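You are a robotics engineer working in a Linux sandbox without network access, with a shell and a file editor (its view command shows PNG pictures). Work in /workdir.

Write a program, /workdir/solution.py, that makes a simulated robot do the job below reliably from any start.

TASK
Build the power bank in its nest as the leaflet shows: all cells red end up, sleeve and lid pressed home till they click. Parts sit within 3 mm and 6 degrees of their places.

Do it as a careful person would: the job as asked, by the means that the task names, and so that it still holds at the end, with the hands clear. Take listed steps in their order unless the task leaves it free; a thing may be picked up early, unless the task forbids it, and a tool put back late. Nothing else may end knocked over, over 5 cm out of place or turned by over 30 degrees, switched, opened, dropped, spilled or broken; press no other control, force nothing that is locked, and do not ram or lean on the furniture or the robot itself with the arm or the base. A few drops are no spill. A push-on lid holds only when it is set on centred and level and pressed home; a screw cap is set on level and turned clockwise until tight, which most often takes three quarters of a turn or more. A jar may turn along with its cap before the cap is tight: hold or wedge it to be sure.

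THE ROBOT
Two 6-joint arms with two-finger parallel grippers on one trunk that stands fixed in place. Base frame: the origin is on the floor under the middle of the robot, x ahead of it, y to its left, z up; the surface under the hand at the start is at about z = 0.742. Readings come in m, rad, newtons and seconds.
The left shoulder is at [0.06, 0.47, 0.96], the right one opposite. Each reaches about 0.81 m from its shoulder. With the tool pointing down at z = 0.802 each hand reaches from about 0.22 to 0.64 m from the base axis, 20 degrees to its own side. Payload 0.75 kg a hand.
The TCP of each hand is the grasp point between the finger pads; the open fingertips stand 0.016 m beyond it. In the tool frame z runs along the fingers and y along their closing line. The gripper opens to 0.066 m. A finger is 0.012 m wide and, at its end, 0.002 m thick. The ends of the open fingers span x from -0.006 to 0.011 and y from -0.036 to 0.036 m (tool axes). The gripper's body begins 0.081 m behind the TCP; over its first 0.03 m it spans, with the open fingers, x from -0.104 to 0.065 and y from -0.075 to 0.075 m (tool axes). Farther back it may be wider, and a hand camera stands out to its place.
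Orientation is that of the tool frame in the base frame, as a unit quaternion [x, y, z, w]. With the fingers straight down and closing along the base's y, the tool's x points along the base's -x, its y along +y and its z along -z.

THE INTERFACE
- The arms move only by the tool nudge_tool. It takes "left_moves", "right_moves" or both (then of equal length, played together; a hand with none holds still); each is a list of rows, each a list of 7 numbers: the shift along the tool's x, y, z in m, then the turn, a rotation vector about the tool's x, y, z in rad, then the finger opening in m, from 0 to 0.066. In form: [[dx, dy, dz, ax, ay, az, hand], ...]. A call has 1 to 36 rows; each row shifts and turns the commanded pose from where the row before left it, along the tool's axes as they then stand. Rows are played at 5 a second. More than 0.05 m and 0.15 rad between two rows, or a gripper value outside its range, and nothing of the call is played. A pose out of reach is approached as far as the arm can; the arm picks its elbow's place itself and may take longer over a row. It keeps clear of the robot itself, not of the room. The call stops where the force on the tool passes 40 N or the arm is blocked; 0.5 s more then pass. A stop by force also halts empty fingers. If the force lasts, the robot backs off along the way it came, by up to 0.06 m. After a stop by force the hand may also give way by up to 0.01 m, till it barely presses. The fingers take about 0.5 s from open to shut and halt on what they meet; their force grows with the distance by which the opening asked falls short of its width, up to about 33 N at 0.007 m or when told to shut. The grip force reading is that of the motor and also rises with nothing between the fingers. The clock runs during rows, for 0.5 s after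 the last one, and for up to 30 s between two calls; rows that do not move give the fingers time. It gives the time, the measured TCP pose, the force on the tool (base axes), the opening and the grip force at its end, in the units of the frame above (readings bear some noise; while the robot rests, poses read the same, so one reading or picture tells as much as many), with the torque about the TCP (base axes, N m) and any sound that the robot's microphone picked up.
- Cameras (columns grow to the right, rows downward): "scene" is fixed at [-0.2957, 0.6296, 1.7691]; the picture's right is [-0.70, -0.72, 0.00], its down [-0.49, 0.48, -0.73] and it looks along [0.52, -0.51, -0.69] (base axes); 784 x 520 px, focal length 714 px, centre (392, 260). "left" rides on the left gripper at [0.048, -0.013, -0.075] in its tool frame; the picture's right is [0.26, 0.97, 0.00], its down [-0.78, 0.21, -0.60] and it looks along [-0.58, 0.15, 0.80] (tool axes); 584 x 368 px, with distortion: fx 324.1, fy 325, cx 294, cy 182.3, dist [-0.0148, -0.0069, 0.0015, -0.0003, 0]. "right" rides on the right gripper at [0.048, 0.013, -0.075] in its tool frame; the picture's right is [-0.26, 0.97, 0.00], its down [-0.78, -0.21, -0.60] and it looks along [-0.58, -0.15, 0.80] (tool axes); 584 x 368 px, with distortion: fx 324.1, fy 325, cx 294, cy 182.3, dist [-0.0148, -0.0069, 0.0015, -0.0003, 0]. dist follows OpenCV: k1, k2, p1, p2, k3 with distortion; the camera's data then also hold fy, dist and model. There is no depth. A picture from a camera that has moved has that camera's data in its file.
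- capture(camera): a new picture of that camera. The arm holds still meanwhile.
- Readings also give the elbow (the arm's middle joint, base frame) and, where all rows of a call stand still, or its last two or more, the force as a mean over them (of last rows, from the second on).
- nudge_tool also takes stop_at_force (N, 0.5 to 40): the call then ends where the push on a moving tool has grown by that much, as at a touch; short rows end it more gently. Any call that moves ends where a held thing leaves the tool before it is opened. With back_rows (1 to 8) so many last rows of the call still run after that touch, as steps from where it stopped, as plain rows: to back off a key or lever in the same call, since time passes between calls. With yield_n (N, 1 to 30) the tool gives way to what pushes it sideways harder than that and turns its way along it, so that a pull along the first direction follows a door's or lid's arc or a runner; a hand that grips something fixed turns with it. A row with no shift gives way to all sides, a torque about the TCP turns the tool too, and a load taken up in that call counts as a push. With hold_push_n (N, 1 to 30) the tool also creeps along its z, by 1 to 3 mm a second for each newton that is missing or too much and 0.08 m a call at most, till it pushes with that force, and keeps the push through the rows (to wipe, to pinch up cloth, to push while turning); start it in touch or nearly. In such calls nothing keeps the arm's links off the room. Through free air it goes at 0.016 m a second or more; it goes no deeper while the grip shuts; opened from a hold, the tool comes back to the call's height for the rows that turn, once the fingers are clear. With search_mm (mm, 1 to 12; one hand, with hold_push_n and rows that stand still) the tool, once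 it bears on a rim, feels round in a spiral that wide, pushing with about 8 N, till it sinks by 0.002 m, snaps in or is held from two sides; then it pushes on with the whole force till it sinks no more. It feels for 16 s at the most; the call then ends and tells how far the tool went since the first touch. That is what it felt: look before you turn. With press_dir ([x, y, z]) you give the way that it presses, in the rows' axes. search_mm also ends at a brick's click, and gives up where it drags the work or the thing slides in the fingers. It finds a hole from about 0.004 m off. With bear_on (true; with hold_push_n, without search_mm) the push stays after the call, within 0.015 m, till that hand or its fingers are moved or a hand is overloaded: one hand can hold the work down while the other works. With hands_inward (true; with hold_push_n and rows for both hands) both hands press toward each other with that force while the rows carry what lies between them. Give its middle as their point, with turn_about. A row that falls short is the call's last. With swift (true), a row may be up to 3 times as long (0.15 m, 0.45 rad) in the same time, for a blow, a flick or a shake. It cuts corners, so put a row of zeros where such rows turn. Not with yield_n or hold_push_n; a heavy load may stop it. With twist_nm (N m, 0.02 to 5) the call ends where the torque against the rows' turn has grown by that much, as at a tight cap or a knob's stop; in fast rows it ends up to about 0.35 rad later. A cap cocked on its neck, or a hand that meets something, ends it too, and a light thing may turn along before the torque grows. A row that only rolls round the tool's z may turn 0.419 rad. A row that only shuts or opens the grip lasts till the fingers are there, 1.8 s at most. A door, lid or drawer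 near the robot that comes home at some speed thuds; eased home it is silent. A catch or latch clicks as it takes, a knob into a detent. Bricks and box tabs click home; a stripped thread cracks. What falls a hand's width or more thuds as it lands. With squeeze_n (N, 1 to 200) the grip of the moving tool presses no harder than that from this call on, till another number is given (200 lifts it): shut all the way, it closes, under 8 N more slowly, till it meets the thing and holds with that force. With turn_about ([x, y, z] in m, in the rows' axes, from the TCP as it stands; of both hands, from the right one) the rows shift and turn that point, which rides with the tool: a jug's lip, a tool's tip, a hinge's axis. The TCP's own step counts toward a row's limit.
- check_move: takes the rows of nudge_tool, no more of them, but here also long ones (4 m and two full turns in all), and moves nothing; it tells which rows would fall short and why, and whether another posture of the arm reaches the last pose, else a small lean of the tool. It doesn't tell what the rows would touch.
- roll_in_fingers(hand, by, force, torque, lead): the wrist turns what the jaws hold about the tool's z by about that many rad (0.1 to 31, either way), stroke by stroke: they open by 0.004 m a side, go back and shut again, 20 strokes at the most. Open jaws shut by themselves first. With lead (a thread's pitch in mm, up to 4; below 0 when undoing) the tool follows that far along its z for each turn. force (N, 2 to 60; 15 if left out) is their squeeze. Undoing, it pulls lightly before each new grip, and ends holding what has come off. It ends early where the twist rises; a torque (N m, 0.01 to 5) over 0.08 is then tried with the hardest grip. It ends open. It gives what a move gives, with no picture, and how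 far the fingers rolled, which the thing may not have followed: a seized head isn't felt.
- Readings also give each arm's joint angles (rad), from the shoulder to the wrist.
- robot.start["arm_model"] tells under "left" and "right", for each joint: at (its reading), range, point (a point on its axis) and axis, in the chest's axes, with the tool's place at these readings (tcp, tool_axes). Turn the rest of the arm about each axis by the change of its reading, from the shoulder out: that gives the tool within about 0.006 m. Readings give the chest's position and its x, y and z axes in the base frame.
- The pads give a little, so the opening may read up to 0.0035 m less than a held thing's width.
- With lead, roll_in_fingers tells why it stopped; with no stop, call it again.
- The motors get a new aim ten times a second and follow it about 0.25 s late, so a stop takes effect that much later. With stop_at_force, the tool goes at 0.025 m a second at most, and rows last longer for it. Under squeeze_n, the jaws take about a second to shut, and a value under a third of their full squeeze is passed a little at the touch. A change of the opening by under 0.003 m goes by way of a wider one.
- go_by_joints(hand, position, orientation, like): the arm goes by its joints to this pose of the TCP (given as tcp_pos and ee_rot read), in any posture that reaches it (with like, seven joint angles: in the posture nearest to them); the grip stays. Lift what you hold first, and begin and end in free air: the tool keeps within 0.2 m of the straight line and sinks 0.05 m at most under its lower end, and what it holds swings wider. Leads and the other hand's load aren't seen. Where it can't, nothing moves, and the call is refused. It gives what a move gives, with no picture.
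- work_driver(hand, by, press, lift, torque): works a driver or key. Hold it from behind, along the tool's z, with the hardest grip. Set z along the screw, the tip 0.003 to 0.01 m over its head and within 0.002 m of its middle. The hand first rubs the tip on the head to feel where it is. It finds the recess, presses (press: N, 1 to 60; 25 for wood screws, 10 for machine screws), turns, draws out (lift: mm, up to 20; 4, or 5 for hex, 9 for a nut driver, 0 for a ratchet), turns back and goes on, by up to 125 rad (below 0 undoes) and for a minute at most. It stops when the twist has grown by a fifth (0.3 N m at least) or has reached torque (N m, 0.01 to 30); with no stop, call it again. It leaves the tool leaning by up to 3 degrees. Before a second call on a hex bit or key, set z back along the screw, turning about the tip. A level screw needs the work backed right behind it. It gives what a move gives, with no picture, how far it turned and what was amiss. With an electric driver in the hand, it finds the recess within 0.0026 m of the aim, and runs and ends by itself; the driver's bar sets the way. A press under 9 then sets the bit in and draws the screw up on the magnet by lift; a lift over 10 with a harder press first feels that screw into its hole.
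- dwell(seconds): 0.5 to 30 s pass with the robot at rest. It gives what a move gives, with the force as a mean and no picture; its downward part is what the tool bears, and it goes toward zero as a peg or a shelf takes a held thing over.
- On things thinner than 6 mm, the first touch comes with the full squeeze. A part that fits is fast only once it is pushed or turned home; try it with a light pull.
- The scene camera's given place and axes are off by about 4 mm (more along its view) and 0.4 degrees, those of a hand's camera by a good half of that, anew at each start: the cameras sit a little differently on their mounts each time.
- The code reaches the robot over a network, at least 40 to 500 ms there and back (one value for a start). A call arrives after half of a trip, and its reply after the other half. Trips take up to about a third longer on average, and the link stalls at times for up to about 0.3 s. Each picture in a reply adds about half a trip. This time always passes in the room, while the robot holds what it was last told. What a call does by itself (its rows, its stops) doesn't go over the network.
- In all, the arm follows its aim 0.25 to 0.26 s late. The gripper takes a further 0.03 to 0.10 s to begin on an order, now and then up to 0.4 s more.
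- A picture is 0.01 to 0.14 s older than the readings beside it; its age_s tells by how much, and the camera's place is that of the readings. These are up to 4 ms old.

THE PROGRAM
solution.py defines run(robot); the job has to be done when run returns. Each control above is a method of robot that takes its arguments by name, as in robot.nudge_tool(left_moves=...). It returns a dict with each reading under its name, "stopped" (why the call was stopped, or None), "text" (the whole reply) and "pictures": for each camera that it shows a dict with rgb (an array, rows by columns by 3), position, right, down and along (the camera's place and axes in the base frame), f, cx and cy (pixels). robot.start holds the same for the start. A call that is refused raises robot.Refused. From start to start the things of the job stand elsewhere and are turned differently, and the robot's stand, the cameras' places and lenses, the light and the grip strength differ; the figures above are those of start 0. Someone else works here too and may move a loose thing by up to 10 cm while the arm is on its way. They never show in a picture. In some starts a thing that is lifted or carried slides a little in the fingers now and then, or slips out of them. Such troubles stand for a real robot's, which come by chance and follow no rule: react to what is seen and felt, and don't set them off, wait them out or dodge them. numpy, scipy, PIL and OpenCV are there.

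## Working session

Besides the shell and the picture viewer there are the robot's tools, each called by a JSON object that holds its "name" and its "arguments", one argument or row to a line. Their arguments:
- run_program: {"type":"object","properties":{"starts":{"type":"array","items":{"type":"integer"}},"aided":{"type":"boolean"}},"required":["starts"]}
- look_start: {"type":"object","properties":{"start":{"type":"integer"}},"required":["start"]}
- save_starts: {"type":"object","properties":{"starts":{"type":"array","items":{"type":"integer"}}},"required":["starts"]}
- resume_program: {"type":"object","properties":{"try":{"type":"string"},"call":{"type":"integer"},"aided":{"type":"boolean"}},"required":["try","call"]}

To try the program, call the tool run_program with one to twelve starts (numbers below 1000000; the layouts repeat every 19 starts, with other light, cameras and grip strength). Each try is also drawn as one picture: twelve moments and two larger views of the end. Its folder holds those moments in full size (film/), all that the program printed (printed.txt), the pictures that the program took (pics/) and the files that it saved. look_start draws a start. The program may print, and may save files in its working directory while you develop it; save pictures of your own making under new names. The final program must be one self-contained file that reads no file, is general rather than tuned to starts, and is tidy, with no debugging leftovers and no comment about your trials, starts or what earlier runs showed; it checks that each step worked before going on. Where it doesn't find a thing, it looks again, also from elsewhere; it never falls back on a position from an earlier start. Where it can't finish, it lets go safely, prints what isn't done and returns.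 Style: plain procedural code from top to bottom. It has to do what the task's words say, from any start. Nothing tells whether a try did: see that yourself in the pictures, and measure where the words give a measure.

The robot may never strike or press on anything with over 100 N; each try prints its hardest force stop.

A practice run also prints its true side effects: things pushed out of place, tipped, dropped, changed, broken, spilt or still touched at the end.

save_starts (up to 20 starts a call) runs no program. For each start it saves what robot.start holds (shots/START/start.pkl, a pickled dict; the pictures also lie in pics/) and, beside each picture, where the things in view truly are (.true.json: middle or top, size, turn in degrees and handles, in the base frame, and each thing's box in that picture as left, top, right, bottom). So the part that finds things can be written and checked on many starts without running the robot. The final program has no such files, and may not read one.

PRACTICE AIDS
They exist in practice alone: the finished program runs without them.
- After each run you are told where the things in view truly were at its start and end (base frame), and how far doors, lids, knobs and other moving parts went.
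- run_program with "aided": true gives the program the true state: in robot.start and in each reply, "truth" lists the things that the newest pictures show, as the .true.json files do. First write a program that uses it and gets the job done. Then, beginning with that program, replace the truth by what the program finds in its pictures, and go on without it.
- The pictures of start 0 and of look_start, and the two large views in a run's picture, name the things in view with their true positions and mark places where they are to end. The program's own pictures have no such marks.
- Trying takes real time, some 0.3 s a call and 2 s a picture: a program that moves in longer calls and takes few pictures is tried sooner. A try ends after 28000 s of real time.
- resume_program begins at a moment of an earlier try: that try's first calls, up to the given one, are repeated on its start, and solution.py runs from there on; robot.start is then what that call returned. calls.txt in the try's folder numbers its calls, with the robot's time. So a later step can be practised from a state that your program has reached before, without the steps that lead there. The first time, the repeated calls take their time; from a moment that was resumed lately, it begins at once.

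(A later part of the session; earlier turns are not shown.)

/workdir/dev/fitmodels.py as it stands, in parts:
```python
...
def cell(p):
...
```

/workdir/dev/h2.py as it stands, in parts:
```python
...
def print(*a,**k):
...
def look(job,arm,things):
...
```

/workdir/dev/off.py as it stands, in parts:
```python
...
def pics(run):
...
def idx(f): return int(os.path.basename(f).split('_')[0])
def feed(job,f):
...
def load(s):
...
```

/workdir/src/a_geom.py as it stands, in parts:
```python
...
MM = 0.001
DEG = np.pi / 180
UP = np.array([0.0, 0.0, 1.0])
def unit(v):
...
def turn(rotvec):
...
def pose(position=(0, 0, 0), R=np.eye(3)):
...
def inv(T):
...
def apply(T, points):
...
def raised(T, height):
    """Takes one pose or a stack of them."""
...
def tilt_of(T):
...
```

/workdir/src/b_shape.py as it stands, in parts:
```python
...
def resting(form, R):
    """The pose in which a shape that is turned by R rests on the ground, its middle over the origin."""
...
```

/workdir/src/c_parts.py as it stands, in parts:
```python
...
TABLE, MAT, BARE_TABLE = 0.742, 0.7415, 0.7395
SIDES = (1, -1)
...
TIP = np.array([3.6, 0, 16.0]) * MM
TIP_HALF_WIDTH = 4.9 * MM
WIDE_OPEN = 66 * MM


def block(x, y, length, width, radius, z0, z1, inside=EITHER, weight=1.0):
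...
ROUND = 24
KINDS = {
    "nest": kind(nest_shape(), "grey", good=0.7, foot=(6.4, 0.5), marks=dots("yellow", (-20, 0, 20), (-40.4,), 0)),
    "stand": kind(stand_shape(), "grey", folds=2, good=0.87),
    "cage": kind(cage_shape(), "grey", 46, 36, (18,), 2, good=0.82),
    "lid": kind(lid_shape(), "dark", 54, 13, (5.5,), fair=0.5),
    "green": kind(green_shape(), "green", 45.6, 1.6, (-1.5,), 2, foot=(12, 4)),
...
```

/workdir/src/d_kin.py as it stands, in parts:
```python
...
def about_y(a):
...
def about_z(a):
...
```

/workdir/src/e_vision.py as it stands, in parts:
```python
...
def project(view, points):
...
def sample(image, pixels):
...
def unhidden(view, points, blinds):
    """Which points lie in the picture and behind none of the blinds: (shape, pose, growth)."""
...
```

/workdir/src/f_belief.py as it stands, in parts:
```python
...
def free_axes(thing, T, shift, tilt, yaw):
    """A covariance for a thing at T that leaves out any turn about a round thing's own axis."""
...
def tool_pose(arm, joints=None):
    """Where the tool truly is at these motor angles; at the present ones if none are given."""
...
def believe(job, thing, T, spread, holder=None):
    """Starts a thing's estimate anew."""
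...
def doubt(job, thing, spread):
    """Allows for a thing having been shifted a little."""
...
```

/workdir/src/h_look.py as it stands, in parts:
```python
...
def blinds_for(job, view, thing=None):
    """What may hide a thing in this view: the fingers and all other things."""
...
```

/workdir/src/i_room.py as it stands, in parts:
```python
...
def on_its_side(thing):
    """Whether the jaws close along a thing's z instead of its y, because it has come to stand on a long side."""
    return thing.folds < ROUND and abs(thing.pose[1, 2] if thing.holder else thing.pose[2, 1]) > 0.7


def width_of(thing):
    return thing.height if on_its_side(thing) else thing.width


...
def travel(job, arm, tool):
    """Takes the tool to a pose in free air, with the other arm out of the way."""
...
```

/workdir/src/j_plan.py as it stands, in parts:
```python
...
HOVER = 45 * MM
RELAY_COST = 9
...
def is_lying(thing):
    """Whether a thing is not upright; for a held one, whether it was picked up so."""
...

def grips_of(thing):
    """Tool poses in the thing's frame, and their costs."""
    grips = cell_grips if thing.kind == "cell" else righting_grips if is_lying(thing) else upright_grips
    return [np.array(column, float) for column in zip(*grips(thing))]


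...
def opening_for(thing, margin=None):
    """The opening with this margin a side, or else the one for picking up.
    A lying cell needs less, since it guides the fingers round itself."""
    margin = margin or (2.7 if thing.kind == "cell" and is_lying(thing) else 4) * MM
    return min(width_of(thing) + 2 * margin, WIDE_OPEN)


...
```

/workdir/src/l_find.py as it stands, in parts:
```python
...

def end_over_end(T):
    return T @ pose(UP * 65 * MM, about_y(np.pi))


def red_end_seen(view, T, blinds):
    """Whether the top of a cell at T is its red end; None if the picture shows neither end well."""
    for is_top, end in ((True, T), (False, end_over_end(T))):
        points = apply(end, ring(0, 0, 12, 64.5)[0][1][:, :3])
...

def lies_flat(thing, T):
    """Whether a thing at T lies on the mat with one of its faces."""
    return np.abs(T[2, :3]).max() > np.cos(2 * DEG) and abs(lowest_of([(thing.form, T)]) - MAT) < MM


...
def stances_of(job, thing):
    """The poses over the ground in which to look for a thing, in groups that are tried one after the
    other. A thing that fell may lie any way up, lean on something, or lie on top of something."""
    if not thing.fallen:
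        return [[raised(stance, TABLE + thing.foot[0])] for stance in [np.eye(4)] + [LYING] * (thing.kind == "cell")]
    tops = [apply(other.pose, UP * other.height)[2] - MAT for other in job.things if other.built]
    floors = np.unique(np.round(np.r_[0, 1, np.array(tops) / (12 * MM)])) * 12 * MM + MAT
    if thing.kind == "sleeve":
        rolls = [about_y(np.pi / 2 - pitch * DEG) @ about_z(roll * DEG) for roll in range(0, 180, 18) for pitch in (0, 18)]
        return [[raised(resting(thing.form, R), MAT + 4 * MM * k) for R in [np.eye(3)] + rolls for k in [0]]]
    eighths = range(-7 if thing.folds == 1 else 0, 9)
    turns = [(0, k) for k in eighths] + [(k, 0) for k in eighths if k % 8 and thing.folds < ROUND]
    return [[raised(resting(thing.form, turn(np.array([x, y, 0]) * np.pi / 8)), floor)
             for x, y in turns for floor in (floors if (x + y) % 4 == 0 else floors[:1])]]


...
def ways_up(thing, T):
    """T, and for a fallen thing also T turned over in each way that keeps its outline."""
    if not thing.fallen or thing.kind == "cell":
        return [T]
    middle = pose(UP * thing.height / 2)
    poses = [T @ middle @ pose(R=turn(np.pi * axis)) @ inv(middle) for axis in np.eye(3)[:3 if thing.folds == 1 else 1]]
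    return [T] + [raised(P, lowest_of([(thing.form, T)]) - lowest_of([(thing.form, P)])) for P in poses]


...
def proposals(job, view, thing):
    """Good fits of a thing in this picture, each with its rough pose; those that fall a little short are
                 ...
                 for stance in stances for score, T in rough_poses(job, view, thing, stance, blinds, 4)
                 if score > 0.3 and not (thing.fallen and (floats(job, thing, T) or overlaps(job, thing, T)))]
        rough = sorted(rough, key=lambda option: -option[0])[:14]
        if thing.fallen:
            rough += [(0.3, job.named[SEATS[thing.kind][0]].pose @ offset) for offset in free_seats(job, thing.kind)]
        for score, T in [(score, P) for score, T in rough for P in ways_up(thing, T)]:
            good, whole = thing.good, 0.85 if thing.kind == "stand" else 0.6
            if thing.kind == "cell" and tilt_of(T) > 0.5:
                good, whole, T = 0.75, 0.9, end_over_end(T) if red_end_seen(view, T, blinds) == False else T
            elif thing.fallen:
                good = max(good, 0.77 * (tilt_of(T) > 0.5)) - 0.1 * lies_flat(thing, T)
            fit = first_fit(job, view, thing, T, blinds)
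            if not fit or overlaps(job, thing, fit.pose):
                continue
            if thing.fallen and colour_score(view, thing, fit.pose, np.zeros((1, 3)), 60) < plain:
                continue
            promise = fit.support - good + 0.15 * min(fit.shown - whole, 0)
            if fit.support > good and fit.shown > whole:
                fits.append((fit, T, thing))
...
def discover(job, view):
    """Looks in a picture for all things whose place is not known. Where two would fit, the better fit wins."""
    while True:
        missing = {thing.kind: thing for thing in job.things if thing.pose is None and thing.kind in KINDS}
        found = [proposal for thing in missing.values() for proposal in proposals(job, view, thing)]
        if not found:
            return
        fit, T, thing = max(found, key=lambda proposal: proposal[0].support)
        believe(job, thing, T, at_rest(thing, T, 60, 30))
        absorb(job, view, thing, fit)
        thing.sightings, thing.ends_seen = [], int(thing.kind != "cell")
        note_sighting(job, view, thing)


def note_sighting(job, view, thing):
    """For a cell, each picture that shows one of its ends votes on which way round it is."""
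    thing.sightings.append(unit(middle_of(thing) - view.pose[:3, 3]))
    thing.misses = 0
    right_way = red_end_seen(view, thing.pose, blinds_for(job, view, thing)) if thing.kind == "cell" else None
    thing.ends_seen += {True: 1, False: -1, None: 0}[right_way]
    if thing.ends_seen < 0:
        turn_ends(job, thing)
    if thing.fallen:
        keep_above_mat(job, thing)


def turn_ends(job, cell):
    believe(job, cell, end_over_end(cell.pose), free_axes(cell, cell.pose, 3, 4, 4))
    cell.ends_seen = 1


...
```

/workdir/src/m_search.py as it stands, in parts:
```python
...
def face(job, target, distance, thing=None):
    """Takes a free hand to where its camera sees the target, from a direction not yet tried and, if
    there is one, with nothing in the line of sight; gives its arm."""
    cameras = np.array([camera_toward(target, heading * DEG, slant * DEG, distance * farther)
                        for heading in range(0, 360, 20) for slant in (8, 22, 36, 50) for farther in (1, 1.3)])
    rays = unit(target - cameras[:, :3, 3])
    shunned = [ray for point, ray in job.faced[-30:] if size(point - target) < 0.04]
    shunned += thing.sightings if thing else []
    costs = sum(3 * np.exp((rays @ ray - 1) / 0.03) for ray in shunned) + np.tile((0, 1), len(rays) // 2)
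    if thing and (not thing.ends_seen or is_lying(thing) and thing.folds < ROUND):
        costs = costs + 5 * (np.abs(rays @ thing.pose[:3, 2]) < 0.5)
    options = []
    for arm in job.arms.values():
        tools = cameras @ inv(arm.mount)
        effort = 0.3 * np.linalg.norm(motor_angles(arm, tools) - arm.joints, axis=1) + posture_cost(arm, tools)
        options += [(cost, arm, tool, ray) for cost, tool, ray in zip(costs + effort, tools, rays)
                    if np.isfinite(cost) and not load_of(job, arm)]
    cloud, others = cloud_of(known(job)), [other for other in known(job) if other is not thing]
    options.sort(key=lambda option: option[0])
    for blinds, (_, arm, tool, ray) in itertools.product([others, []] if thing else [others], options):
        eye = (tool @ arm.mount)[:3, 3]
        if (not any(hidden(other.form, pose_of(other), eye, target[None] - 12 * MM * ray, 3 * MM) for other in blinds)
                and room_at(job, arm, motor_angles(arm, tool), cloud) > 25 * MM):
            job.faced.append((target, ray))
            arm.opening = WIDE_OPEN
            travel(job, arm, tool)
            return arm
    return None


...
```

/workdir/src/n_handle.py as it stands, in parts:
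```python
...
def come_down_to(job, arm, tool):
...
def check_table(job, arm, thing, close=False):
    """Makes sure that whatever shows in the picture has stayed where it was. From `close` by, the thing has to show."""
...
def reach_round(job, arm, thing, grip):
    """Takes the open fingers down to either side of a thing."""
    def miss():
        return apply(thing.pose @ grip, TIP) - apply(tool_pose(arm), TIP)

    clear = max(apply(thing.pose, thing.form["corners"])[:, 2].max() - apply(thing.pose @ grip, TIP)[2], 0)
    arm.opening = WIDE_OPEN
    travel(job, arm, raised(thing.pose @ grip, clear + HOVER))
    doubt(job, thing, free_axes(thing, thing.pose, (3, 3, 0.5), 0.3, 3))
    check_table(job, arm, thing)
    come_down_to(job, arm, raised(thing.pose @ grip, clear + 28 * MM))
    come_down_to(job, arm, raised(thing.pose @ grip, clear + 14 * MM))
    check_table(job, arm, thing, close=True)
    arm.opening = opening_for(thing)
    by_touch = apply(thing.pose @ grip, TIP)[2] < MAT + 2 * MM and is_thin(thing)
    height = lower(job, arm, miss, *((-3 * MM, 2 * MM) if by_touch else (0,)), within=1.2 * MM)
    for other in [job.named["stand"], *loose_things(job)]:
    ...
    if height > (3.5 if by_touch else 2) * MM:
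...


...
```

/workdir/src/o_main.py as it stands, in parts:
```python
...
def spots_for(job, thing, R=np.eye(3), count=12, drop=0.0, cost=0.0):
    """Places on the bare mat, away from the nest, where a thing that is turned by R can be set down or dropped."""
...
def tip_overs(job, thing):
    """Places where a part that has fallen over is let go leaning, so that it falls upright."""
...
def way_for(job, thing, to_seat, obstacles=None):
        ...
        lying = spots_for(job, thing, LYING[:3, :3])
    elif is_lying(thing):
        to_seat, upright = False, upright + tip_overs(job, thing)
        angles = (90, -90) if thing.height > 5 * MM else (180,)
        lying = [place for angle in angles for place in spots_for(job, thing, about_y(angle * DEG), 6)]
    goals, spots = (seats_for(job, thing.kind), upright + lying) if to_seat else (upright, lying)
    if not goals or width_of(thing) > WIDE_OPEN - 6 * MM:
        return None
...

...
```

View /workdir/v/o171.png

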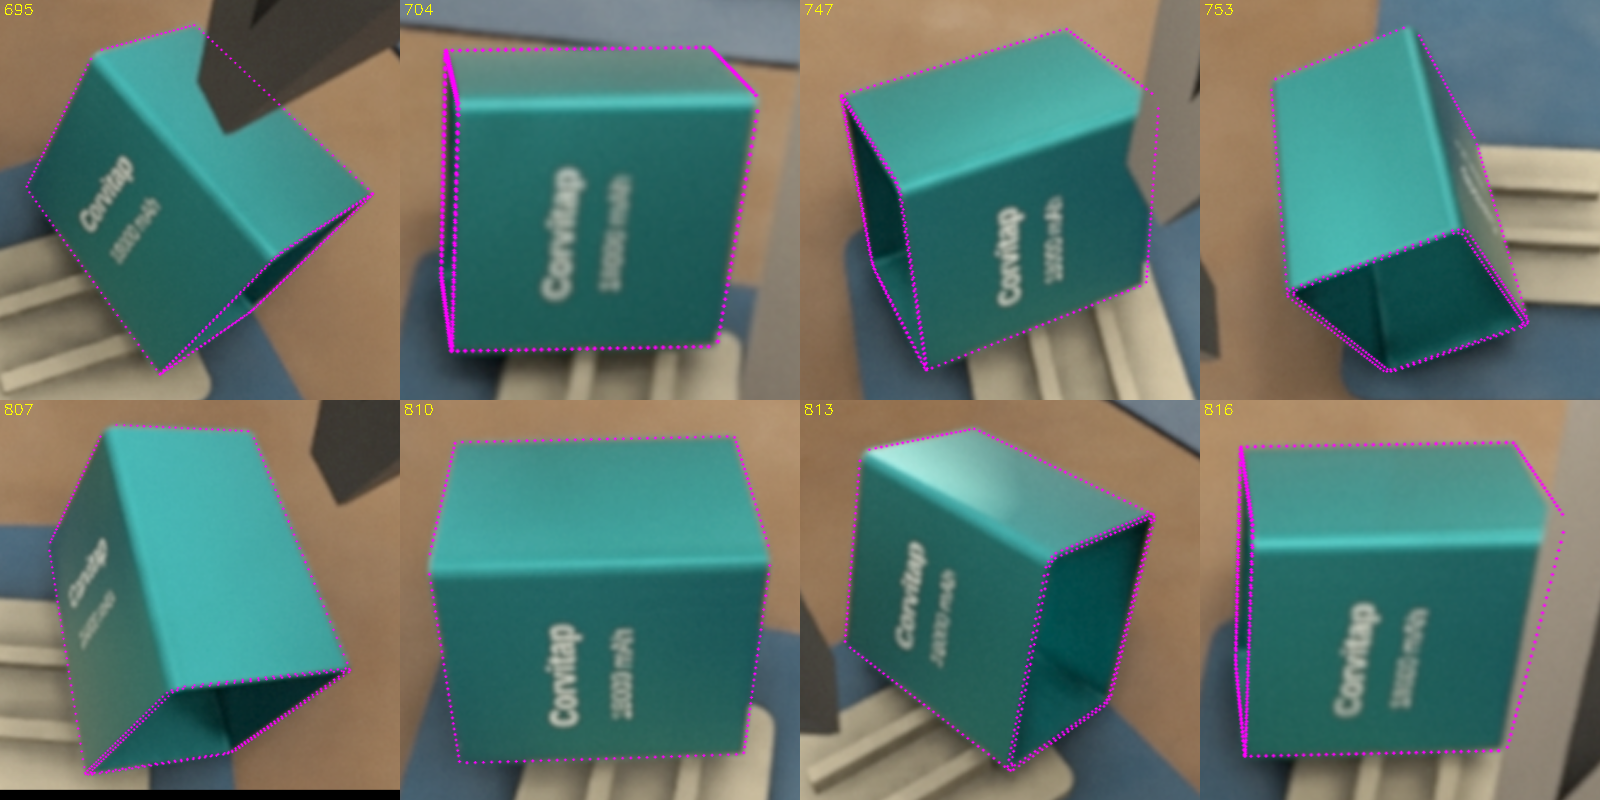

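View /workdir/v/o172.png

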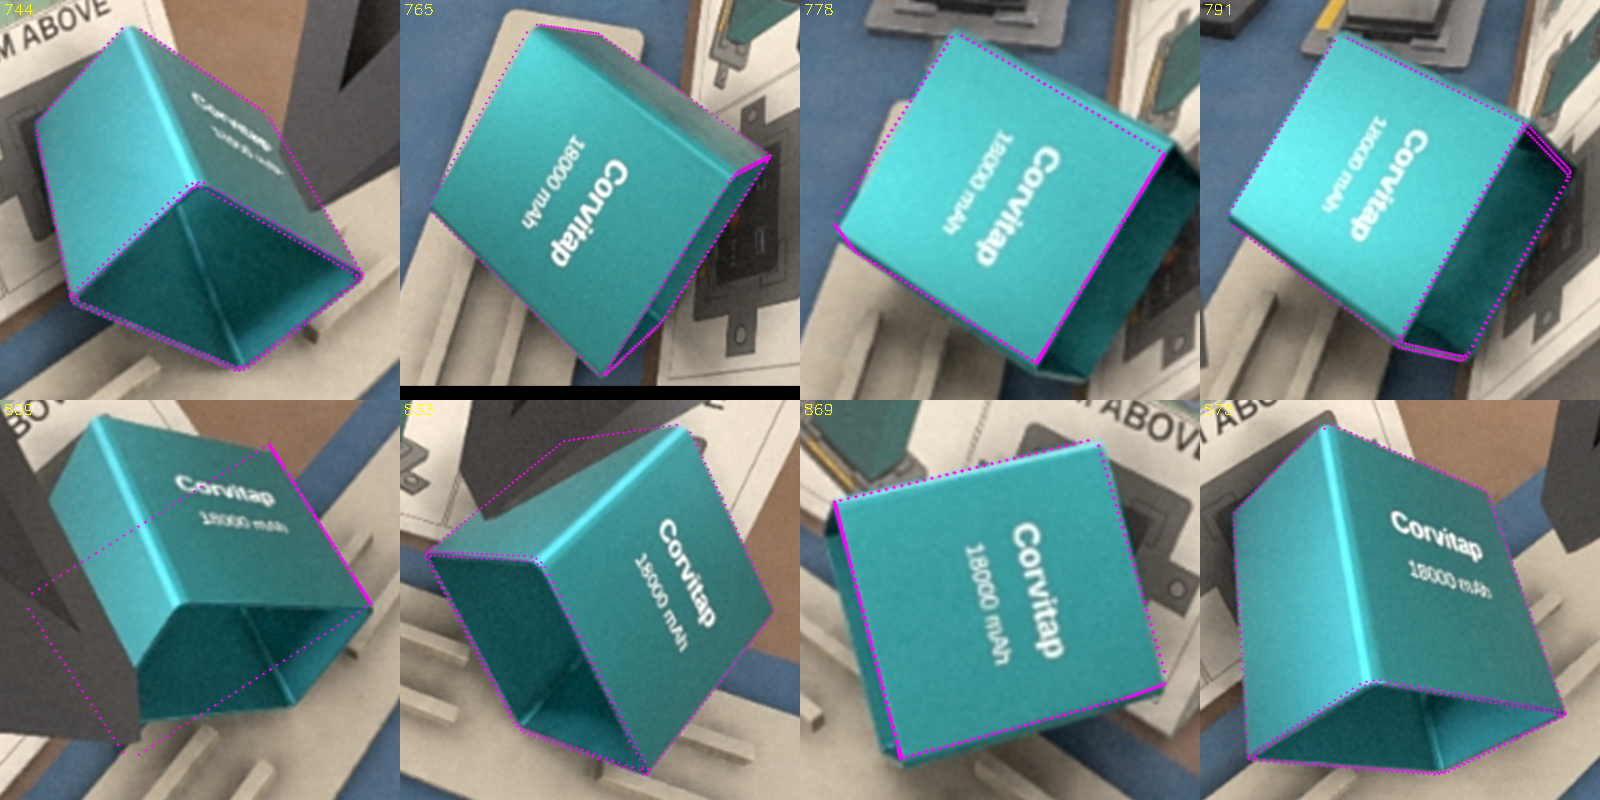

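```bash
cd /workdir; python - <<'E'
def sub(f,a,b):
    s=open(f).read(); assert s.count(a)==1,(f,a,s.count(a)); open(f,'w').write(s.replace(a,b))
sub('src/l_find.py','''    if thing.kind == "sleeve":
        rolls = [about_y(np.pi / 2 - pitch * DEG) @ about_z(roll * DEG) for roll in range(0, 180, 18) for pitch in (0, 18)]
        return [[raised(resting(thing.form, R), MAT + 4 * MM * k) for R in [np.eye(3)] + rolls for k in [0]]]
''','')
sub('src/l_find.py','''    return [[raised(resting(thing.form, turn(np.array([x, y, 0]) * np.pi / 8)), floor)
             for x, y in turns for floor in (floors if (x + y) % 4 == 0 else floors[:1])]]
''','''    rolls = [about_y(np.pi / 2) @ about_z(k * np.pi / 8) for k in eighths if k % 4 and thing.kind == "sleeve"]
    return [[raised(resting(thing.form, turn(np.array([x, y, 0]) * np.pi / 8)), floor)
             for x, y in turns for floor in (floors if (x + y) % 4 == 0 else floors[:1])]
            + [raised(resting(thing.form, R), MAT) for R in rolls]]
''')
sub('src/l_find.py','''def end_over_end(T):
    return T @ pose(UP * 65 * MM, about_y(np.pi))


def red_end_seen(view, T, blinds):
    """Whether the top of a cell at T is its red end; None if the picture shows neither end well."""
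    for is_top, end in ((True, T), (False, end_over_end(T))):''','''def end_over_end(thing, T):
    return T @ pose(UP * thing.height, about_y(np.pi))


def red_end_seen(view, T, blinds):
    """Whether the top of a cell at T is its red end; None if the picture shows neither end well."""
    for is_top, end in ((True, T), (False, end_over_end(KINDS["cell"], T))):''')
sub('src/l_find.py','''def lies_flat(thing, T):''','''def print_upright(view, T, blinds):
    """Whether the bolder of the two white lines of print on a sleeve at T is the upper one, as it should be;
    None if the picture does not show that."""
    eye = apply(inv(T), view.pose[:3, 3])
    grid = np.array([(x, 27 * np.sign(eye[1]), z + 39.7) for z in np.linspace(-21, 21, 42) for x in range(-20, 21)])
    points = apply(T, grid * MM)
    if abs(unit(eye - grid.mean(axis=0) * MM)[1]) < 0.35 or not unhidden(view, points, blinds).all():
        return None
    rows = sample(view.rgb, project(view, points)[None])[0, :, 0].reshape(42, -1).mean(axis=1)
    ink = rows - np.linspace(rows[:4].mean(), rows[-4:].mean(), 42)
    lower, upper = ink[:21].mean(), ink[21:].mean()
    if DEBUG: print('   ink',lower,upper,ink.round(0))
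    return bool(upper > lower) if max(lower, upper) > max(1.25 * min(lower, upper), 5) else None


def right_way_up(job, view, thing):
    """What the picture tells of whether a thing's ends are the way round that they are taken to be."""
    tell = red_end_seen if thing.kind == "cell" else print_upright
    return tell(view, thing.pose, blinds_for(job, view, thing)) if has_like_ends(thing) else None


def has_like_ends(thing):
    """Whether a thing's outline leaves it open which way up it is."""
    return thing.kind == "cell" or thing.kind == "sleeve" and thing.fallen


def lies_flat(thing, T):''')
sub('src/l_find.py','''T = 0.75, 0.9, end_over_end(T) if''','''T = 0.75, 0.9, end_over_end(thing, T) if''')
sub('src/l_find.py','''            elif thing.fallen:
                good = max(good, 0.77 * (tilt_of(T) > 0.5)) - 0.1 * lies_flat(thing, T)''','''            elif thing.fallen:
                good = max(good, 0.77 * (tilt_of(T) > 0.5 and thing.kind != "sleeve")) - 0.1 * lies_flat(thing, T)''')
sub('src/l_find.py','''[], int(thing.kind != "cell")''','''[], int(not has_like_ends(thing))''')
sub('src/l_find.py','''    """For a cell, each picture that shows one of its ends votes on which way round it is."""''','''    """Where a thing's ends are alike, each picture that tells them apart votes on which way round it is."""''')
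sub('src/l_find.py','''    right_way = red_end_seen(view, thing.pose, blinds_for(job, view, thing)) if thing.kind == "cell" else None
    thing.ends_seen += {True: 1, False: -1, None: 0}[right_way]
''','''    thing.ends_seen += {True: 1, False: -1, None: 0}[right_way_up(job, view, thing)]
''')
sub('src/l_find.py','''def turn_ends(job, cell):
    believe(job, cell, end_over_end(cell.pose), free_axes(cell, cell.pose, 3, 4, 4))
    cell.ends_seen = 1''','''def turn_ends(job, thing):
    believe(job, thing, end_over_end(thing, thing.pose), free_axes(thing, thing.pose, 3, 4, 4))
    thing.ends_seen = 1''')
sub('src/m_search.py','''    if thing and (not thing.ends_seen or is_lying(thing) and thing.folds < ROUND):
        costs = costs + 5 * (np.abs(rays @ thing.pose[:3, 2]) < 0.5)''','''    if thing and (not thing.ends_seen or is_lying(thing) and thing.height < 50 * MM and thing.folds < ROUND):
        costs = costs + 5 * (np.abs(rays @ thing.pose[:3, 1 if thing.kind == "sleeve" else 2]) < 0.5)''')
sub('src/i_room.py','''    """Whether the jaws close along a thing's z instead of its y, because it has come to stand on a long side."""
    return thing.folds < ROUND and abs(thing.pose[1, 2] if thing.holder else thing.pose[2, 1]) > 0.7


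def width_of(thing):
    return thing.height if on_its_side(thing) else thing.width
''','''    """Whether the jaws cannot close along a thing's y, because it has come to stand on a long side."""
    return thing.folds < ROUND and (abs(thing.pose[1, 1]) < 0.7 if thing.holder else abs(thing.pose[2, 1]) > 0.7)


def by_its_wall(thing):
    """A thing on its side is gripped along its z; the sleeve is too tall for that, so one of its walls is gripped."""
    return thing.kind == "sleeve" and on_its_side(thing)


def width_of(thing):
    return SLEEVE_WALL if by_its_wall(thing) else thing.height if on_its_side(thing) else thing.width
''')
sub('src/c_parts.py','''WIDE_OPEN = 66 * MM
''','''WIDE_OPEN = 66 * MM
SLEEVE_WALL, WALL_MIDDLE = 1.6 * MM, 37.2 * MM
''')
sub('src/j_plan.py','''def grips_of(thing):
    """Tool poses in the thing's frame, and their costs."""
    grips = cell_grips if thing.kind == "cell" else righting_grips if is_lying(thing) else upright_grips
''','''def wall_grips(thing):
    """Grips on a narrow wall of the sleeve, aslant through one of its open ends."""
    for side, tilt, flip, over in itertools.product(SIDES, range(25, 61, 5), (0, np.pi), (False, True)):
        R = about_z(side * np.pi / 2) @ about_y(np.pi - tilt * DEG) @ about_z(flip)
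        tip = np.array([WALL_MIDDLE, side * tilt * 0.2 * MM, thing.height - (11 - tilt / 20) * MM])
        grip = pose(tip - R @ TIP, R)
        yield end_over_end(thing, np.eye(4)) @ grip if over else grip, 0


def grips_of(thing):
    """Tool poses in the thing's frame, and their costs."""
    grips = righting_grips if is_lying(thing) else upright_grips
    grips = cell_grips if thing.kind == "cell" else wall_grips if by_its_wall(thing) else grips
''')
sub('src/j_plan.py','''    margin = margin or (2.7 if thing.kind == "cell" and is_lying(thing) else 4) * MM''','''    margin = margin or (2.7 if thing.kind == "cell" and is_lying(thing) else 8 if by_its_wall(thing) else 4) * MM''')
sub('src/n_handle.py','''    """Takes the open fingers down to either side of a thing."""
    def miss():
        return apply(thing.pose @ grip, TIP) - apply(tool_pose(arm), TIP)

    clear = max(apply(thing.pose, thing.form["corners"])[:, 2].max() - apply(thing.pose @ grip, TIP)[2], 0)
    arm.opening = WIDE_OPEN
    travel(job, arm, raised(thing.pose @ grip, clear + HOVER))
    doubt(job, thing, free_axes(thing, thing.pose, (3, 3, 0.5), 0.3, 3))
    check_table(job, arm, thing)
    come_down_to(job, arm, raised(thing.pose @ grip, clear + 28 * MM))
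    come_down_to(job, arm, raised(thing.pose @ grip, clear + 14 * MM))
''','''    """Takes the open fingers down to either side of a thing. A lying sleeve overhangs the place of the
    grip, so there the last of the way is along the fingers."""
    def way_in(height):
        tool = thing.pose @ grip
        back = -tool[:3, 2] * (1, 1, 0) * np.clip(-height / tool[2, 2], 0, 28 * MM)
        return pose(back * (thing.kind == "sleeve" and is_lying(thing))) @ tool

    def miss():
        tip = apply(tool_pose(arm), TIP)
        return apply(way_in(tip[2] - apply(thing.pose @ grip, TIP)[2]), TIP) - tip

    def above(height):
        return raised(way_in(clear + height), clear + height)

    clear = max(apply(thing.pose, thing.form["corners"])[:, 2].max() - apply(thing.pose @ grip, TIP)[2], 0)
    arm.opening = WIDE_OPEN
    travel(job, arm, above(HOVER))
    doubt(job, thing, free_axes(thing, thing.pose, (3, 3, 0.5), 0.3, 3))
    check_table(job, arm, thing)
    come_down_to(job, arm, above(28 * MM))
    come_down_to(job, arm, above(14 * MM))
''')
sub('src/n_handle.py','''    middle = pose(UP * thing.height / 2)
    held = inv(tool_pose(arm)) @ thing.pose @ middle
    axis = held[:3, 2 if thing.folds == ROUND or on_its_side(thing) else 1]
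''','''    middle, across = pose(UP * thing.height / 2), 2 if thing.folds == ROUND or on_its_side(thing) else 1
    if by_its_wall(thing):
        x, y, z = apply(inv(thing.pose) @ tool_pose(arm), TIP)
        middle, across = pose((np.sign(x) * WALL_MIDDLE, y, z)), 0
    held = inv(tool_pose(arm)) @ thing.pose @ middle
    axis = held[:3, across]
''')
sub('src/o_main.py','''    elif is_lying(thing):
        to_seat, upright = False, upright + tip_overs(job, thing)
''','''    elif by_its_wall(thing):
        upside_down = spots_for(job, thing, about_y(np.pi), 6, cost=2 * RELAY_COST)
        to_seat, upright = False, upright + tip_overs(job, thing) + upside_down
    elif is_lying(thing):
        to_seat, upright = False, upright + tip_overs(job, thing)
''')
sub('src/o_main.py','''    if not goals or width_of(thing) > WIDE_OPEN - 6 * MM:''','''    if not goals:''')
E
cat > dev/off3.py <<'E'
import sys
sys.path.insert(0,'/workdir/dev')
from off import *
import lib
lib.DEBUG=True
s=int(sys.argv[1]);job=load(s);sl=job.named['sleeve']
for f in pics(f'089_start{s}'):
    if idx(f) not in eval(sys.argv[2]): continue
    arm=feed(job,f);v=look(job,arm,[job.named['nest']]);bl=blinds_for(job,v);t0=time.time()
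    fits=proposals(job,v,sl)
    print(idx(f),'%.1fs'%(time.time()-t0),len(fits))
    for ft,T,_ in fits:
        print('    sup %.2f shown %.2f ev %.0f'%(ft.support,ft.shown,ft.evidence),apply(ft.pose,sl.form['middle'])*1e3,ft.pose[2,:3],ft.pose[:3,2],print_upright(v,ft.pose,bl))
E
(python dev/off3.py 171 "[695,704,747,753,807,810,813,816]" > /tmp/a.txt 2>&1 & python dev/off3.py 172 "[744,765,778,791,809,833,869,875]" > /tmp/b.txt 2>&1; wait); cat /tmp/a.txt /tmp/b.txt; cat dev/h2.py; cat src/g_motion.py | sed -n 20,136p
```

```text
695 6.2s 1
   ink 27.669945610605925 14.417452763377806 [-0.  0. -0. -0. -0.  1.  6. 22. 53. 82. 87. 87. 91. 83. 48. 15.  4.  1.  1.  1.  1.  2.  9. 31. 53. 57. 57. 52. 28.  6.  2.  1.  1.  1.  1.  1.  1.  1.  0.  0.  0.  0.]
    sup 0.84 shown 0.94 ev 229 [ 412.51 -439.76  786.02] [-0.94 -0.34  0.  ] [-0.98 -0.21  0.  ] False
704 6.4s 1
   ink 10.271982380102546 4.807285912580377 [-0. -1. -2. -2. -3. -3.  0.  7. 14. 19. 22. 21. 18. 16. 17. 18. 17. 17. 14. 13. 12.  9.  7.  9.  9.  7.  2.  2.  6.  7.  6.  5.  3.  2.  4.  6.  6.  4.  6.  5. -1. -6.]
    sup 0.90 shown 1.00 ev 234 [ 410.39 -442.47  767.54] [ 0.02 -0.58  0.81] [ 0.12 -0.57  0.81] False
747 6.0s 1
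   ink 17.92236763831053 32.91474037562676 [ -0.  -0.  -0.   0.   0.  -0.  -0.   0.   0.   1.   1.   2.  14.  46.  67.  69.  66.  57.  36.  13.   3.   1.   1.   1.   3.   9.  25.  63. 100. 107. 104. 102.  87.  54.  24.   7.   1.   0.   0.
   0.   0.   0.]
    sup 0.83 shown 0.93 ev 225 [ 412.05 -439.84  786.17] [ 0.94 -0.34  0.  ] [0.98 0.21 0.  ] True
753 5.8s 1
    sup 0.69 shown 1.00 ev 130 [ 412.31 -439.16  785.97] [-0.95 -0.32 -0.01] [-0.98 -0.21 -0.01] None
807 5.9s 1
    sup 0.77 shown 1.00 ev 198 [ 412.64 -439.37  785.94] [-0.95 -0.32  0.  ] [-0.98 -0.2   0.  ] None
810 5.7s 1
   ink 31.036075465284277 16.875945440639075 [ -0.  -0.   0.   0.   0.   1.   4.  18.  49.  91. 100.  97. 102.  99.  59.  18.   6.   2.   2.   2.   2.   2.   6.  28.  57.  67.  66.  67.  43.   9.   2.   1.   1.   1.   1.   1.   1.   0.   0.
   0.  -0.  -0.]
    sup 0.93 shown 1.00 ev 165 [ 412.22 -439.66  786.23] [ 0.94  0.34 -0.01] [-0.98 -0.21 -0.01] False
813 7.6s 1
   ink 29.989171694852832 15.166170930001986 [ 0.  0. -0.  0.  1.  3. 11. 29. 54. 78. 91. 94. 93. 82. 57. 27.  8.  2. -0. -1. -0.  2. 11. 28. 48. 59. 61. 55. 37. 15.  3.  0. -0. -0. -0. -0.  0.  0. -0. -0.  0.  0.]
    sup 0.73 shown 1.00 ev 166 [ 412.09 -439.65  787.03] [0.95 0.31 0.01] [-0.98 -0.2   0.01] False
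816 6.6s 1
   ink 15.414506671199112 29.581428288150473 [-0. -0. -0. -0. -0. -0. -0. -0. -0. -0.  0.  2. 11. 35. 56. 61. 60. 53. 33. 12.  2.  0.  0.  0.  2.  8. 24. 58. 88. 96. 94. 92. 79. 48. 21.  7.  1.  0.  0.  0.  0.  0.]
    sup 0.85 shown 0.87 ev 228 [ 412.25 -439.48  787.31] [ 0.92 -0.4   0.  ] [0.98 0.2  0.  ] True
744 6.8s 1
    sup 0.74 shown 0.94 ev 153 [ 442.49 -304.95  793.49] [-0.63 -0.77 -0.02] [ 0.85 -0.52 -0.02] None
765 6.7s 1
   ink 19.32967196396702 35.26382397099232 [  0.   0.   0.   0.   0.   1.   0.   0.  -1.  -0.   0.  -0.   1.  20.  78.  87.  89.  80.  45.   5.  -1.  -0.  -1.  -1.  -1.   2.  10.  39. 121. 128. 119. 116. 123.  60.  26.   3.  -1.  -1.  -0.
  -0.  -0.  -0.]
    sup 0.83 shown 0.99 ev 235 [ 443.09 -305.72  792.97] [-0.64 -0.77  0.01] [ 0.86 -0.51  0.01] True
778 7.1s 1
   ink 19.687735474915726 32.82620180731424 [  1.   0.   0.   0.   0.   0.   1.   1.   1.   2.   4.  16.  49.  75.  85.  84.  62.  24.   6.   2.   1.   1.   1.   2.   5.  26.  77. 107. 108. 107. 108.  86.  43.  14.   3.   1.   0.   0.  -0.
  -0.  -0.  -1.]
    sup 0.77 shown 0.94 ev 198 [ 433.87 -283.51  773.99] [-0.45 -0.86 -0.25] [ 0.92 -0.31 -0.25] True
791 7.6s 1
   ink 1.6948245092207013 0.20238803433330502 [ 0.  1.  1.  1.  1.  1.  1.  2.  2.  2.  2.  2.  2.  2.  2.  3.  3.  2.  2.  2.  2.  2.  2.  1.  1.  2.  1. -0.  0.  1. -0.  0.  0. -0. -1. -1. -1. -1. -1. -1. -0. -0.]
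    sup 0.69 shown 1.00 ev 75 [ 422.43 -262.63  770.09] [ 0.31 -0.73  0.61] [0.39 0.69 0.61] None
809 6.1s 1
   ink 33.61503923401603 16.890187246820204 [  0.   0.   0.  -0.   0.   2.  10.  33.  68. 103. 108. 113. 115.  91.  46.  15.   3.  -0.  -0.  -0.  -0.   2.  13.  42.  67.  75.  71.  58.  25.   5.   0.  -0.  -1.  -1.  -0.  -0.  -1.  -0.   0.
   0.  -0.  -1.]
    sup 0.71 shown 0.78 ev 114 [ 442.77 -305.16  792.81] [-0.63  0.78  0.  ] [-0.86  0.51  0.  ] False
833 6.4s 1
   ink 18.92841562561967 37.16391886915384 [ -0.   0.  -0.  -1.  -0.   0.  -0.   1.   0.   0.   0.   2.  11.  55.  80.  81.  83.  62.  20.   2.   0.   0.   0.   0.   1.   6.  20.  75. 124. 124. 117. 123. 109.  56.  19.   4.   1.  -0.   0.
   0.   0.   0.]
    sup 0.67 shown 0.87 ev 96 [ 443.43 -306.04  793.52] [ 0.62  0.78 -0.02] [ 0.86 -0.52 -0.02] True
869 6.5s 1
   ink 33.73041840174498 19.340139089544202 [  0.  -0.  -0.   0.   1.   5.  24.  52.  95. 111. 106. 115. 111.  62.  19.   6.   1.  -0.  -0.  -1.   0.   4.  30.  69.  84.  83.  81.  44.   7.   1.   1.   0.  -0.   0.   0.   1.  -0.   0.   0.
   0.   0.  -0.]
    sup 0.91 shown 1.00 ev 327 [ 449.75 -304.13  786.82] [-0.52  0.85 -0.09] [-0.81  0.57 -0.09] False
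875 5.9s 1
   ink 17.509079062916058 36.60561315543469 [  0.   0.  -0.  -1.  -0.  -0.  -1.  -0.  -1.  -0.  -0.   0.   3.  41.  78.  76.  77.  68.  26.   2.  -1.  -1.  -2.  -1.  -1.   4.  15.  62. 127. 128. 119. 120. 114.  60.  20.   3.   0.   0.  -0.
  -0.   0.   0.]
    sup 0.76 shown 1.00 ev 181 [ 442.66 -305.41  793.03] [-0.62 -0.78 -0.02] [ 0.86 -0.52 -0.02] True
import pickle,time,traceback
np.set_printoptions(precision=2,suppress=True,linewidth=200)
SC=np.repeat([MM,DEG],3)
LOG=[];VIEWS=[];STATE=None;JOB=[];SUM=[]
f1=lambda v,s=1e3:' '.join('%.1f'%(x*s) for x in v)
_out=open('dbg.txt','w')
def D(*a):
    j=JOB[0] if JOB else None
    print(f'[{j.robot.n if j else 0}]',*a,file=_out,flush=True)
_print=print
def print(*a,**k):
    if not k: D('!!',*a)
    _print(*a,**k)
_steer=steer
def steer(job,arm,miss,sink,free=False):
    LOG.append((arm.hand,arm.aim.copy(),arm.joints.copy(),miss,bearing(arm)));D('      ',f1(miss),'p %.1f'%(bearing(arm)*1e3),'s %.1f'%(sink*1e3),'F' if free else '',f1((arm.aim-arm.joints)[:3]));_steer(job,arm,miss,sink,free)
_bd=bear_down
def bear_down(job,arm,anchor,force):
    _bd(job,arm,anchor,force);t=load_of(job,arm);pl=t and t.kind in SEATS and seat_under(job,t)
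    D('      push',force,f1(step_between(pose_at(pl),pose_of(t))/SC,1) if pl else f1(apply(tool_pose(arm),TIP)),'p %.1f'%(bearing(arm)*1e3),'F',f1(job.reply[arm.hand+'_wrist_force'],1),'lead',f1(arm.aim-arm.joints),'dq',f1(arm.joints-anchor))
def tau(job,arm): return -jacobian(arm.hand,arm.joints)[1].T@np.r_[job.reply[arm.hand+'_wrist_force'],job.reply[arm.hand+'_moment']]
_look=look
def look(job,arm,things):
    before={t.name:t.pose for t in things};v=_look(job,arm,things)
    VIEWS.append(Record(tag='',hand=arm.hand,jpg=cv2.imencode('.jpg',v.rgb,[1,97,cv2.IMWRITE_JPEG_SAMPLING_FACTOR,cv2.IMWRITE_JPEG_SAMPLING_FACTOR_444])[1],stated=v.stated,pose=v.pose,focal=v.focal,centre=v.centre,dist=v.dist,faint=v.faint,joints=arm.joints,gap=arm.gap,tool=tool_pose(arm),tint=arm.tint,mount=arm.mount,poses={t.name:pose_of(t) for t in known(job)},held=[t.name for t in job.things if t.holder],fits={n:f and (f.support,f.shown) for n,f in v.fits.items()}))
    D(f'  look{len(VIEWS)-1}{arm.hand[0]}:',' '.join(f'{n}{"" if f.counts else "?"} {f.support:.2f}/{f.shown:.1f}/{size(job.named[n].pose[:3,3]-before[n][:3,3])*1e3:.1f}' for n,f in v.fits.items() if f))
    LAST[:]=[v];return v
LAST=[]
_pl=press_lid
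def press_lid(job,lid,most):
    D('== press lid',most);SUM.append('P');return _pl(job,lid,most)
_ps=press_sleeve
def press_sleeve(job,t,most):
    D('== press sleeve',most);SUM.append('S');return _ps(job,t,most)
_sin=stands_in_nest
def stands_in_nest(job):
    r=_sin(job);D('  NEST',r,f1(step_between(job.named['nest'].pose,job.named['lid'].pose)/SC,1));return r
_inspect=inspect
def inspect(job,arm,t,place):
    _inspect(job,arm,t,place);v=LAST[0]
    if t.kind in ('blue','red','button','sleeve'):
        ref=job.named['sleeve' if t.kind=='sleeve' else 'cap'];fr=locate(v,ref.form,ref.pose,spread_of(1,.7),blinds_for(job,v,ref));R=fr.pose if fr and t.kind=='sleeve' else ref.pose
        for n in ('cage','blue','red','button'):
            o=job.named[n]
            if o.built:
                f=locate(v,o.form,o.pose,spread_of((1.5,1.5,.3),(.3,.3,1.5)),blinds_for(job,v,o))
                if f and f.shown>.2:
                    d=f.pose[:3,3]-R[:3,3];D('  OFF',t.kind,n,f1(d),'yaw %.1f'%((((yaw_of(f.pose)-yaw_of(R))/DEG+90)%180)-90),'%.2f/%.1f'%(f.support,f.shown))
                    if t.kind=='sleeve' and n=='red': SUM.append('[red '+f1(d[:2])+']')
def where(t): return f'{t.name} at {f1(middle_of(t))} yaw {yaw_of(pose_of(t))/DEG:.0f} tilt {tilt_of(pose_of(t))/DEG:.0f}'
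_lose=lose
def lose(job,t): D('  LOSE',where(t));_lose(job,t)
_discover=discover
def discover(job,view):
    b={t.name for t in known(job)};_discover(job,view)
    for t in known(job):
        if t.name not in b: D('  FOUND',where(t));VIEWS[-1].poses[t.name]=t.pose;VIEWS[-1].fits[t.name]=None
_face=face
def face(job,target,d,thing=None):
    a=_face(job,target,d,thing);D('  face',f1(target),thing and thing.name,a and a.hand);return a
_way_for=way_for
def way_for(job,t,to_seat,ob=None):
    t0=time.process_time();leg=_way_for(job,t,to_seat,ob)
    D('  way',t.name,'held' if t.holder else '','seat' if to_seat else 'aside','free' if ob else '',leg and f'{leg.arm.hand} cost {leg.cost:.1f} final {leg.place.base is not None} tilt {np.arccos(-leg.tool[2,2])/DEG:.0f} camup {leg.tool[2,0]>0} tip {f1(apply(leg.grip,TIP))} lift {leg.place.lift*1e3:.0f} to {f1(pose_at(leg.place)[:3,3])}','t %.1f'%(time.process_time()-t0));return leg
_carry=carry
def carry(job,leg):
    D('==',where(leg.thing),leg.arm.hand,'final',leg.place.base is not None,'t %.0f'%job.reply['t']);SUM.append(leg.thing.name.replace('ell ','')+('' if leg.place.base else '~'));_carry(job,leg)
_pick_up=pick_up
def pick_up(job,arm,t,grip):
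    _pick_up(job,arm,t,grip);D('  held',f1(step_between(inv(grip),t.pose)/SC,1),'gap',arm.gap)
_put_down=put_down
def put_down(job,arm,t,place,spin):
    _put_down(job,arm,t,place,spin);D('  at',f1(step_between(pose_at(place)@spin,pose_of(t))/SC,1),'lift',place.lift,'p %.1f'%(bearing(arm)*1e3))
_ta=tips_above
def tips_above(arm,t):
    r=_ta(arm,t);D('  tips above %.1f'%(r*1e3));SUM.append('^%.1f'%(r*1e3));return r
_slide=slide
def slide(job,t,shift):
    D('== slide',where(t),np.round(np.array(shift)[:,:2]*1e3).tolist());SUM.append('slide');return _slide(job,t,shift)
_sq=square_up
def square_up(job,b,t):
    D('== square');n=job.robot.n;_sq(job,b,t);y=yaw_of(inv(pose_at(b.seat))@b.pose)/DEG;D('  twist %.1f'%y);SUM.append('sq%d:%.1f'%(job.robot.n-n,y))
_ko=knocked_off
def knocked_off(job):
    r=_ko(job)
    if r: D('== KNOCKED');SUM.append('KNOCKED')
    return r
_afs=allow_for_swing
def allow_for_swing(job,v,t):
    b=t.pose;_afs(job,v,t)
    if t.pose is not b: D('  SWUNG',f1(step_between(b,t.pose)/SC,1))
_track=track
def track(job,v,t,bl,*a):
    f=_track(job,v,t,bl,*a)
    if t.holder and t.slot and f and VIEWS: VIEWS[-1].poses[t.name]=pose_of(t);VIEWS[-1].fits[t.name]=(f.support,f.shown);D(f'    load {f.support:.2f}/{f.shown:.1f}',f.counts)
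    return f
_sits_in=sits_in
def sits_in(t,T,place):
    r=_sits_in(t,T,place);D('  sits',r,f1(step_between(pose_at(place),T)/SC,1));return r
_get_ready=get_ready
def get_ready(job):
    checkpoint(job);_get_ready(job)
class Counted:
    def __init__(s,r,n=0): s.r=r;s.n=n;s.start=r.start;s.Refused=r.Refused
    def __getattr__(s,k):
        f=getattr(s.r,k)
        def g(**kw):
            s.n+=1
            if s.n>(STATE_N+300 if STATE else 2000): raise RuntimeError('dev call limit')
            try: r=f(**kw)
            except s.Refused as e: D('   REFUSED',k,e);raise
            if r.get('heard'): D('   heard',r['heard']);SUM.append('<'+r['heard']+'>')
            if r.get('stopped'): D('   STOP',r['stopped'],'|',r['text'][:300].replace('\n',' '))
            elif 'reach' in r.get('text',''): D('   TEXT',r['text'][:300].replace('\n',' '))
            return r
        return g
_begin=begin
def checkpoint(job):
    r=job.robot;job.robot=None;rep=job.reply;job.reply={k:v for k,v in rep.items() if k!='pictures'}
    keep=[(t.form,t.cloud) for t in job.things]
    for t in job.things: t.form=t.cloud=None
    pickle.dump(job,open(f'ck_{r.n:04d}.pkl','wb'))
    for t,k in zip(job.things,keep): t.form,t.cloud=k
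    job.robot=r;job.reply=rep
def restore(robot):
    import base64,zlib
    job=pickle.loads(zlib.decompress(base64.b85decode(STATE)));job.robot=Counted(robot,STATE_N);vars(job).setdefault('pops',0)
    for t in job.things:
        vars(t).update(vars(KINDS.get(t.kind) or kind(leaflet_shape(),'pale')))
        for k,x in dict(fallen=False,lay=False,ends_seen=1).items(): vars(t).setdefault(k,x)
    return job
def begin(robot):
    JOB.append(_begin(Counted(robot)));return JOB[0]
_run=run
def run(robot):
    try:
        if STATE:
            job=restore(robot);JOB.append(job);sl=job.named['sleeve']
            if sl.built and not hasattr(sl,'seat'): sl.built=False;sl.seat=seats_for(job,'sleeve')[0];sl.built=True
            left=build(job);finish(job);print('left',left)
        else: _run(robot)
    except Exception: print(traceback.format_exc()[-900:])
    finally:
        job=JOB[0];print(' '.join(SUM),'| calls',job.robot.n,'views',len(VIEWS),'cpu %.0f'%time.process_time(),'MB',__import__('resource').getrusage(0).ru_maxrss//1024);job.robot=None;job.reply=None
        pickle.dump((job,LOG,VIEWS),open('log.pkl','wb'))
    return np.array([[-2.5, raising, -13, -2.5, -4, -2.5], [2.5, -6, 2, 2.5, 3, 2.5]]) * 1e-3


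def take_reading(job, reply):
    for arm in job.arms.values():
        set_joints(job, arm, joints_read(reply, arm.hand))
        arm.gap = reply[arm.hand + "_opening"]
    job.reply = reply
    job.clicks += "snap" in str(reply.get("heard"))
    job.pops += "pop" in str(reply.get("heard"))


def slack_aim(arm):
    return arm.joints + play_of(arm, arm.joints).mean(axis=0)


def lose_aim(arm, why):
    """After a stop, or a move that fell short, the command is no longer known exactly."""
    arm.aim, arm.aim_known = slack_aim(arm), False
    raise Trouble(f"the {arm.hand} arm did not get there ({why})")


def send(job, arm, rows, **options):
    rows = [[float(x) for x in row] + [float(arm.opening)] for row in rows]
    for first in range(0, len(rows), 36):
        take_reading(job, job.robot.nudge_tool(**{arm.hand + "_moves": rows[first:first + 36]}, **options))
        if job.reply["stopped"] or "out of reach" in job.reply["text"]:
            lose_aim(arm, job.reply["stopped"] or "out of reach")


def play(job, arm, aims, stride=35 * MM, rest=0, **options):
    """Moves the command through the given motor angles, at most `stride` a row."""
    rows = []
    for aim in aims:
        for n in itertools.count(1):
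            poses = [tool_at(arm.hand, q) for q in np.linspace(arm.aim, aim, n + 1)]
            steps = [step_between(np.eye(4), inv(A) @ B) for A, B in itertools.pairwise(poses)]
            if all(size(step[:3]) < stride and size(step[3:]) < 0.145 for step in steps):
                break
        rows, arm.aim = rows + steps, aim
    send(job, arm, rows + [np.zeros(6)] * rest, **options)


def name_aim(job, arm, aim):
    """Sets the command outright, by naming its pose. As a sum of steps it drifts, and a stop loses it."""
    T = tool_at(arm.hand, aim)
    with contextlib.suppress(job.robot.Refused):
        take_reading(job, job.robot.go_by_joints(
            hand=arm.hand, position=T[:3, 3].tolist(), orientation=Rotation.from_matrix(T[:3, :3]).as_quat().tolist(),
            like=list(job.reply[arm.hand + "_joint angles"])))
        arm.aim, arm.aim_known = aim, True


def follow(job, arm, path, **options):
    """Takes the joints through the waypoints, with the command leading each by its play."""
    aims, lead = [], arm.aim - arm.joints
    for before, joints in itertools.pairwise([arm.joints, *path]):
        if np.isnan(joints).any():
            raise Trouble("the place is out of reach")
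        backward, forward = play_of(arm, joints)
        lead = np.select([joints > before + 0.002, joints < before - 0.002], [forward, backward], lead)
        aims.append(joints + lead)
    play(job, arm, aims, **options)
    if path and np.abs(arm.joints - path[-1]).max() > 0.06:
        lose_aim(arm, "it stands off its aim")


def shift_aim(job, arm, shift, stride=12 * MM, **options):
    """Shifts the command without turning it, which is the steadiest way for the arm to move."""
    aim = joints_for(arm.hand, moved(tool_at(arm.hand, arm.aim), shift))
    if np.isnan(aim).any():
        raise Trouble("the place is out of reach")
    n = int(size(shift) / stride) + 1
    row = np.r_[shift @ tool_at(arm.hand, arm.aim)[:3, :3] / n, 0, 0, 0]
    arm.aim = aim
    send(job, arm, [row] * n, **options)


def steer(job, arm, miss, sink, free=False):
    """One small step down and against a level miss. It takes up the waist's play at once, and it adds
    nothing where the command already strains. In `free` air only friction holds, so it may strain more."""
    axes, start = about_z(arm.joints[0]), tool_pose(arm)[:3, 3]
    gain, strain = 1.3 if free and arm.sticks else 0.65, 2.2 if free else 1
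    outward, across, _ = gain * np.clip(np.r_[miss[:2], 0] @ axes, -3 * MM, 3 * MM)
    lead, (backward, forward) = arm.aim - arm.joints, play_of(arm, arm.joints)
    reach = wrist_reach(arm, arm.joints)
    if abs(across) > 0.25 * MM:
        across += np.sign(across) * max(0.7 * forward[0] - np.sign(across) * lead[0], 0) * reach
    across = np.clip(across, min((-0.008 * strain - lead[0]) * reach, 0), max((0.008 * strain - lead[0]) * reach, 0))
    if lead[2] < backward[2] - 0.01 * strain if outward > 0 else lead[2] > forward[2] + 0.012 * strain:
        outward = 0
    shift_aim(job, arm, axes @ (outward, across, -sink))
    arm.sticks = abs((tool_pose(arm)[:2, 3] - start[:2]) @ unit(miss[:2])) < 0.15 * size(miss[:2])


def bearing(arm):
    """How far the tool stands above where it would hang in free air: about 0.6 N a millimetre."""
    above = tool_at(arm.hand, arm.joints)[2, 3] - tool_at(arm.hand, arm.aim)[2, 3]
    return above - 3.5 * MM + 0.013 * wrist_reach(arm, arm.joints)


def bear_down(job, arm, anchor, force):
    """Strains each joint by its share of an upright force; a command that is merely lowered would push outward
    just as hard. Only the shoulder moves. The other joints keep the angles `anchor`, in the middle of their play."""
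    aim = anchor + play_of(arm, anchor).mean(axis=0)
    aim[1] = arm.joints[1] + play_of(arm, anchor)[1, 1]
    play(job, arm, [aim - force * jacobian(arm.hand, arm.joints)[1][2] / STIFFNESS], stride=5 * MM)


def slacken(job, arm):
    """Takes the strain out of the command, so that the arm does not spring aside when it is freed."""
    play(job, arm, [slack_aim(arm)], stride=8 * MM)


def set_opening(job, arm, opening, **options):
    arm.opening = float(np.clip(opening, 0, WIDE_OPEN))
    send(job, arm, [np.zeros(6)], **options)
```

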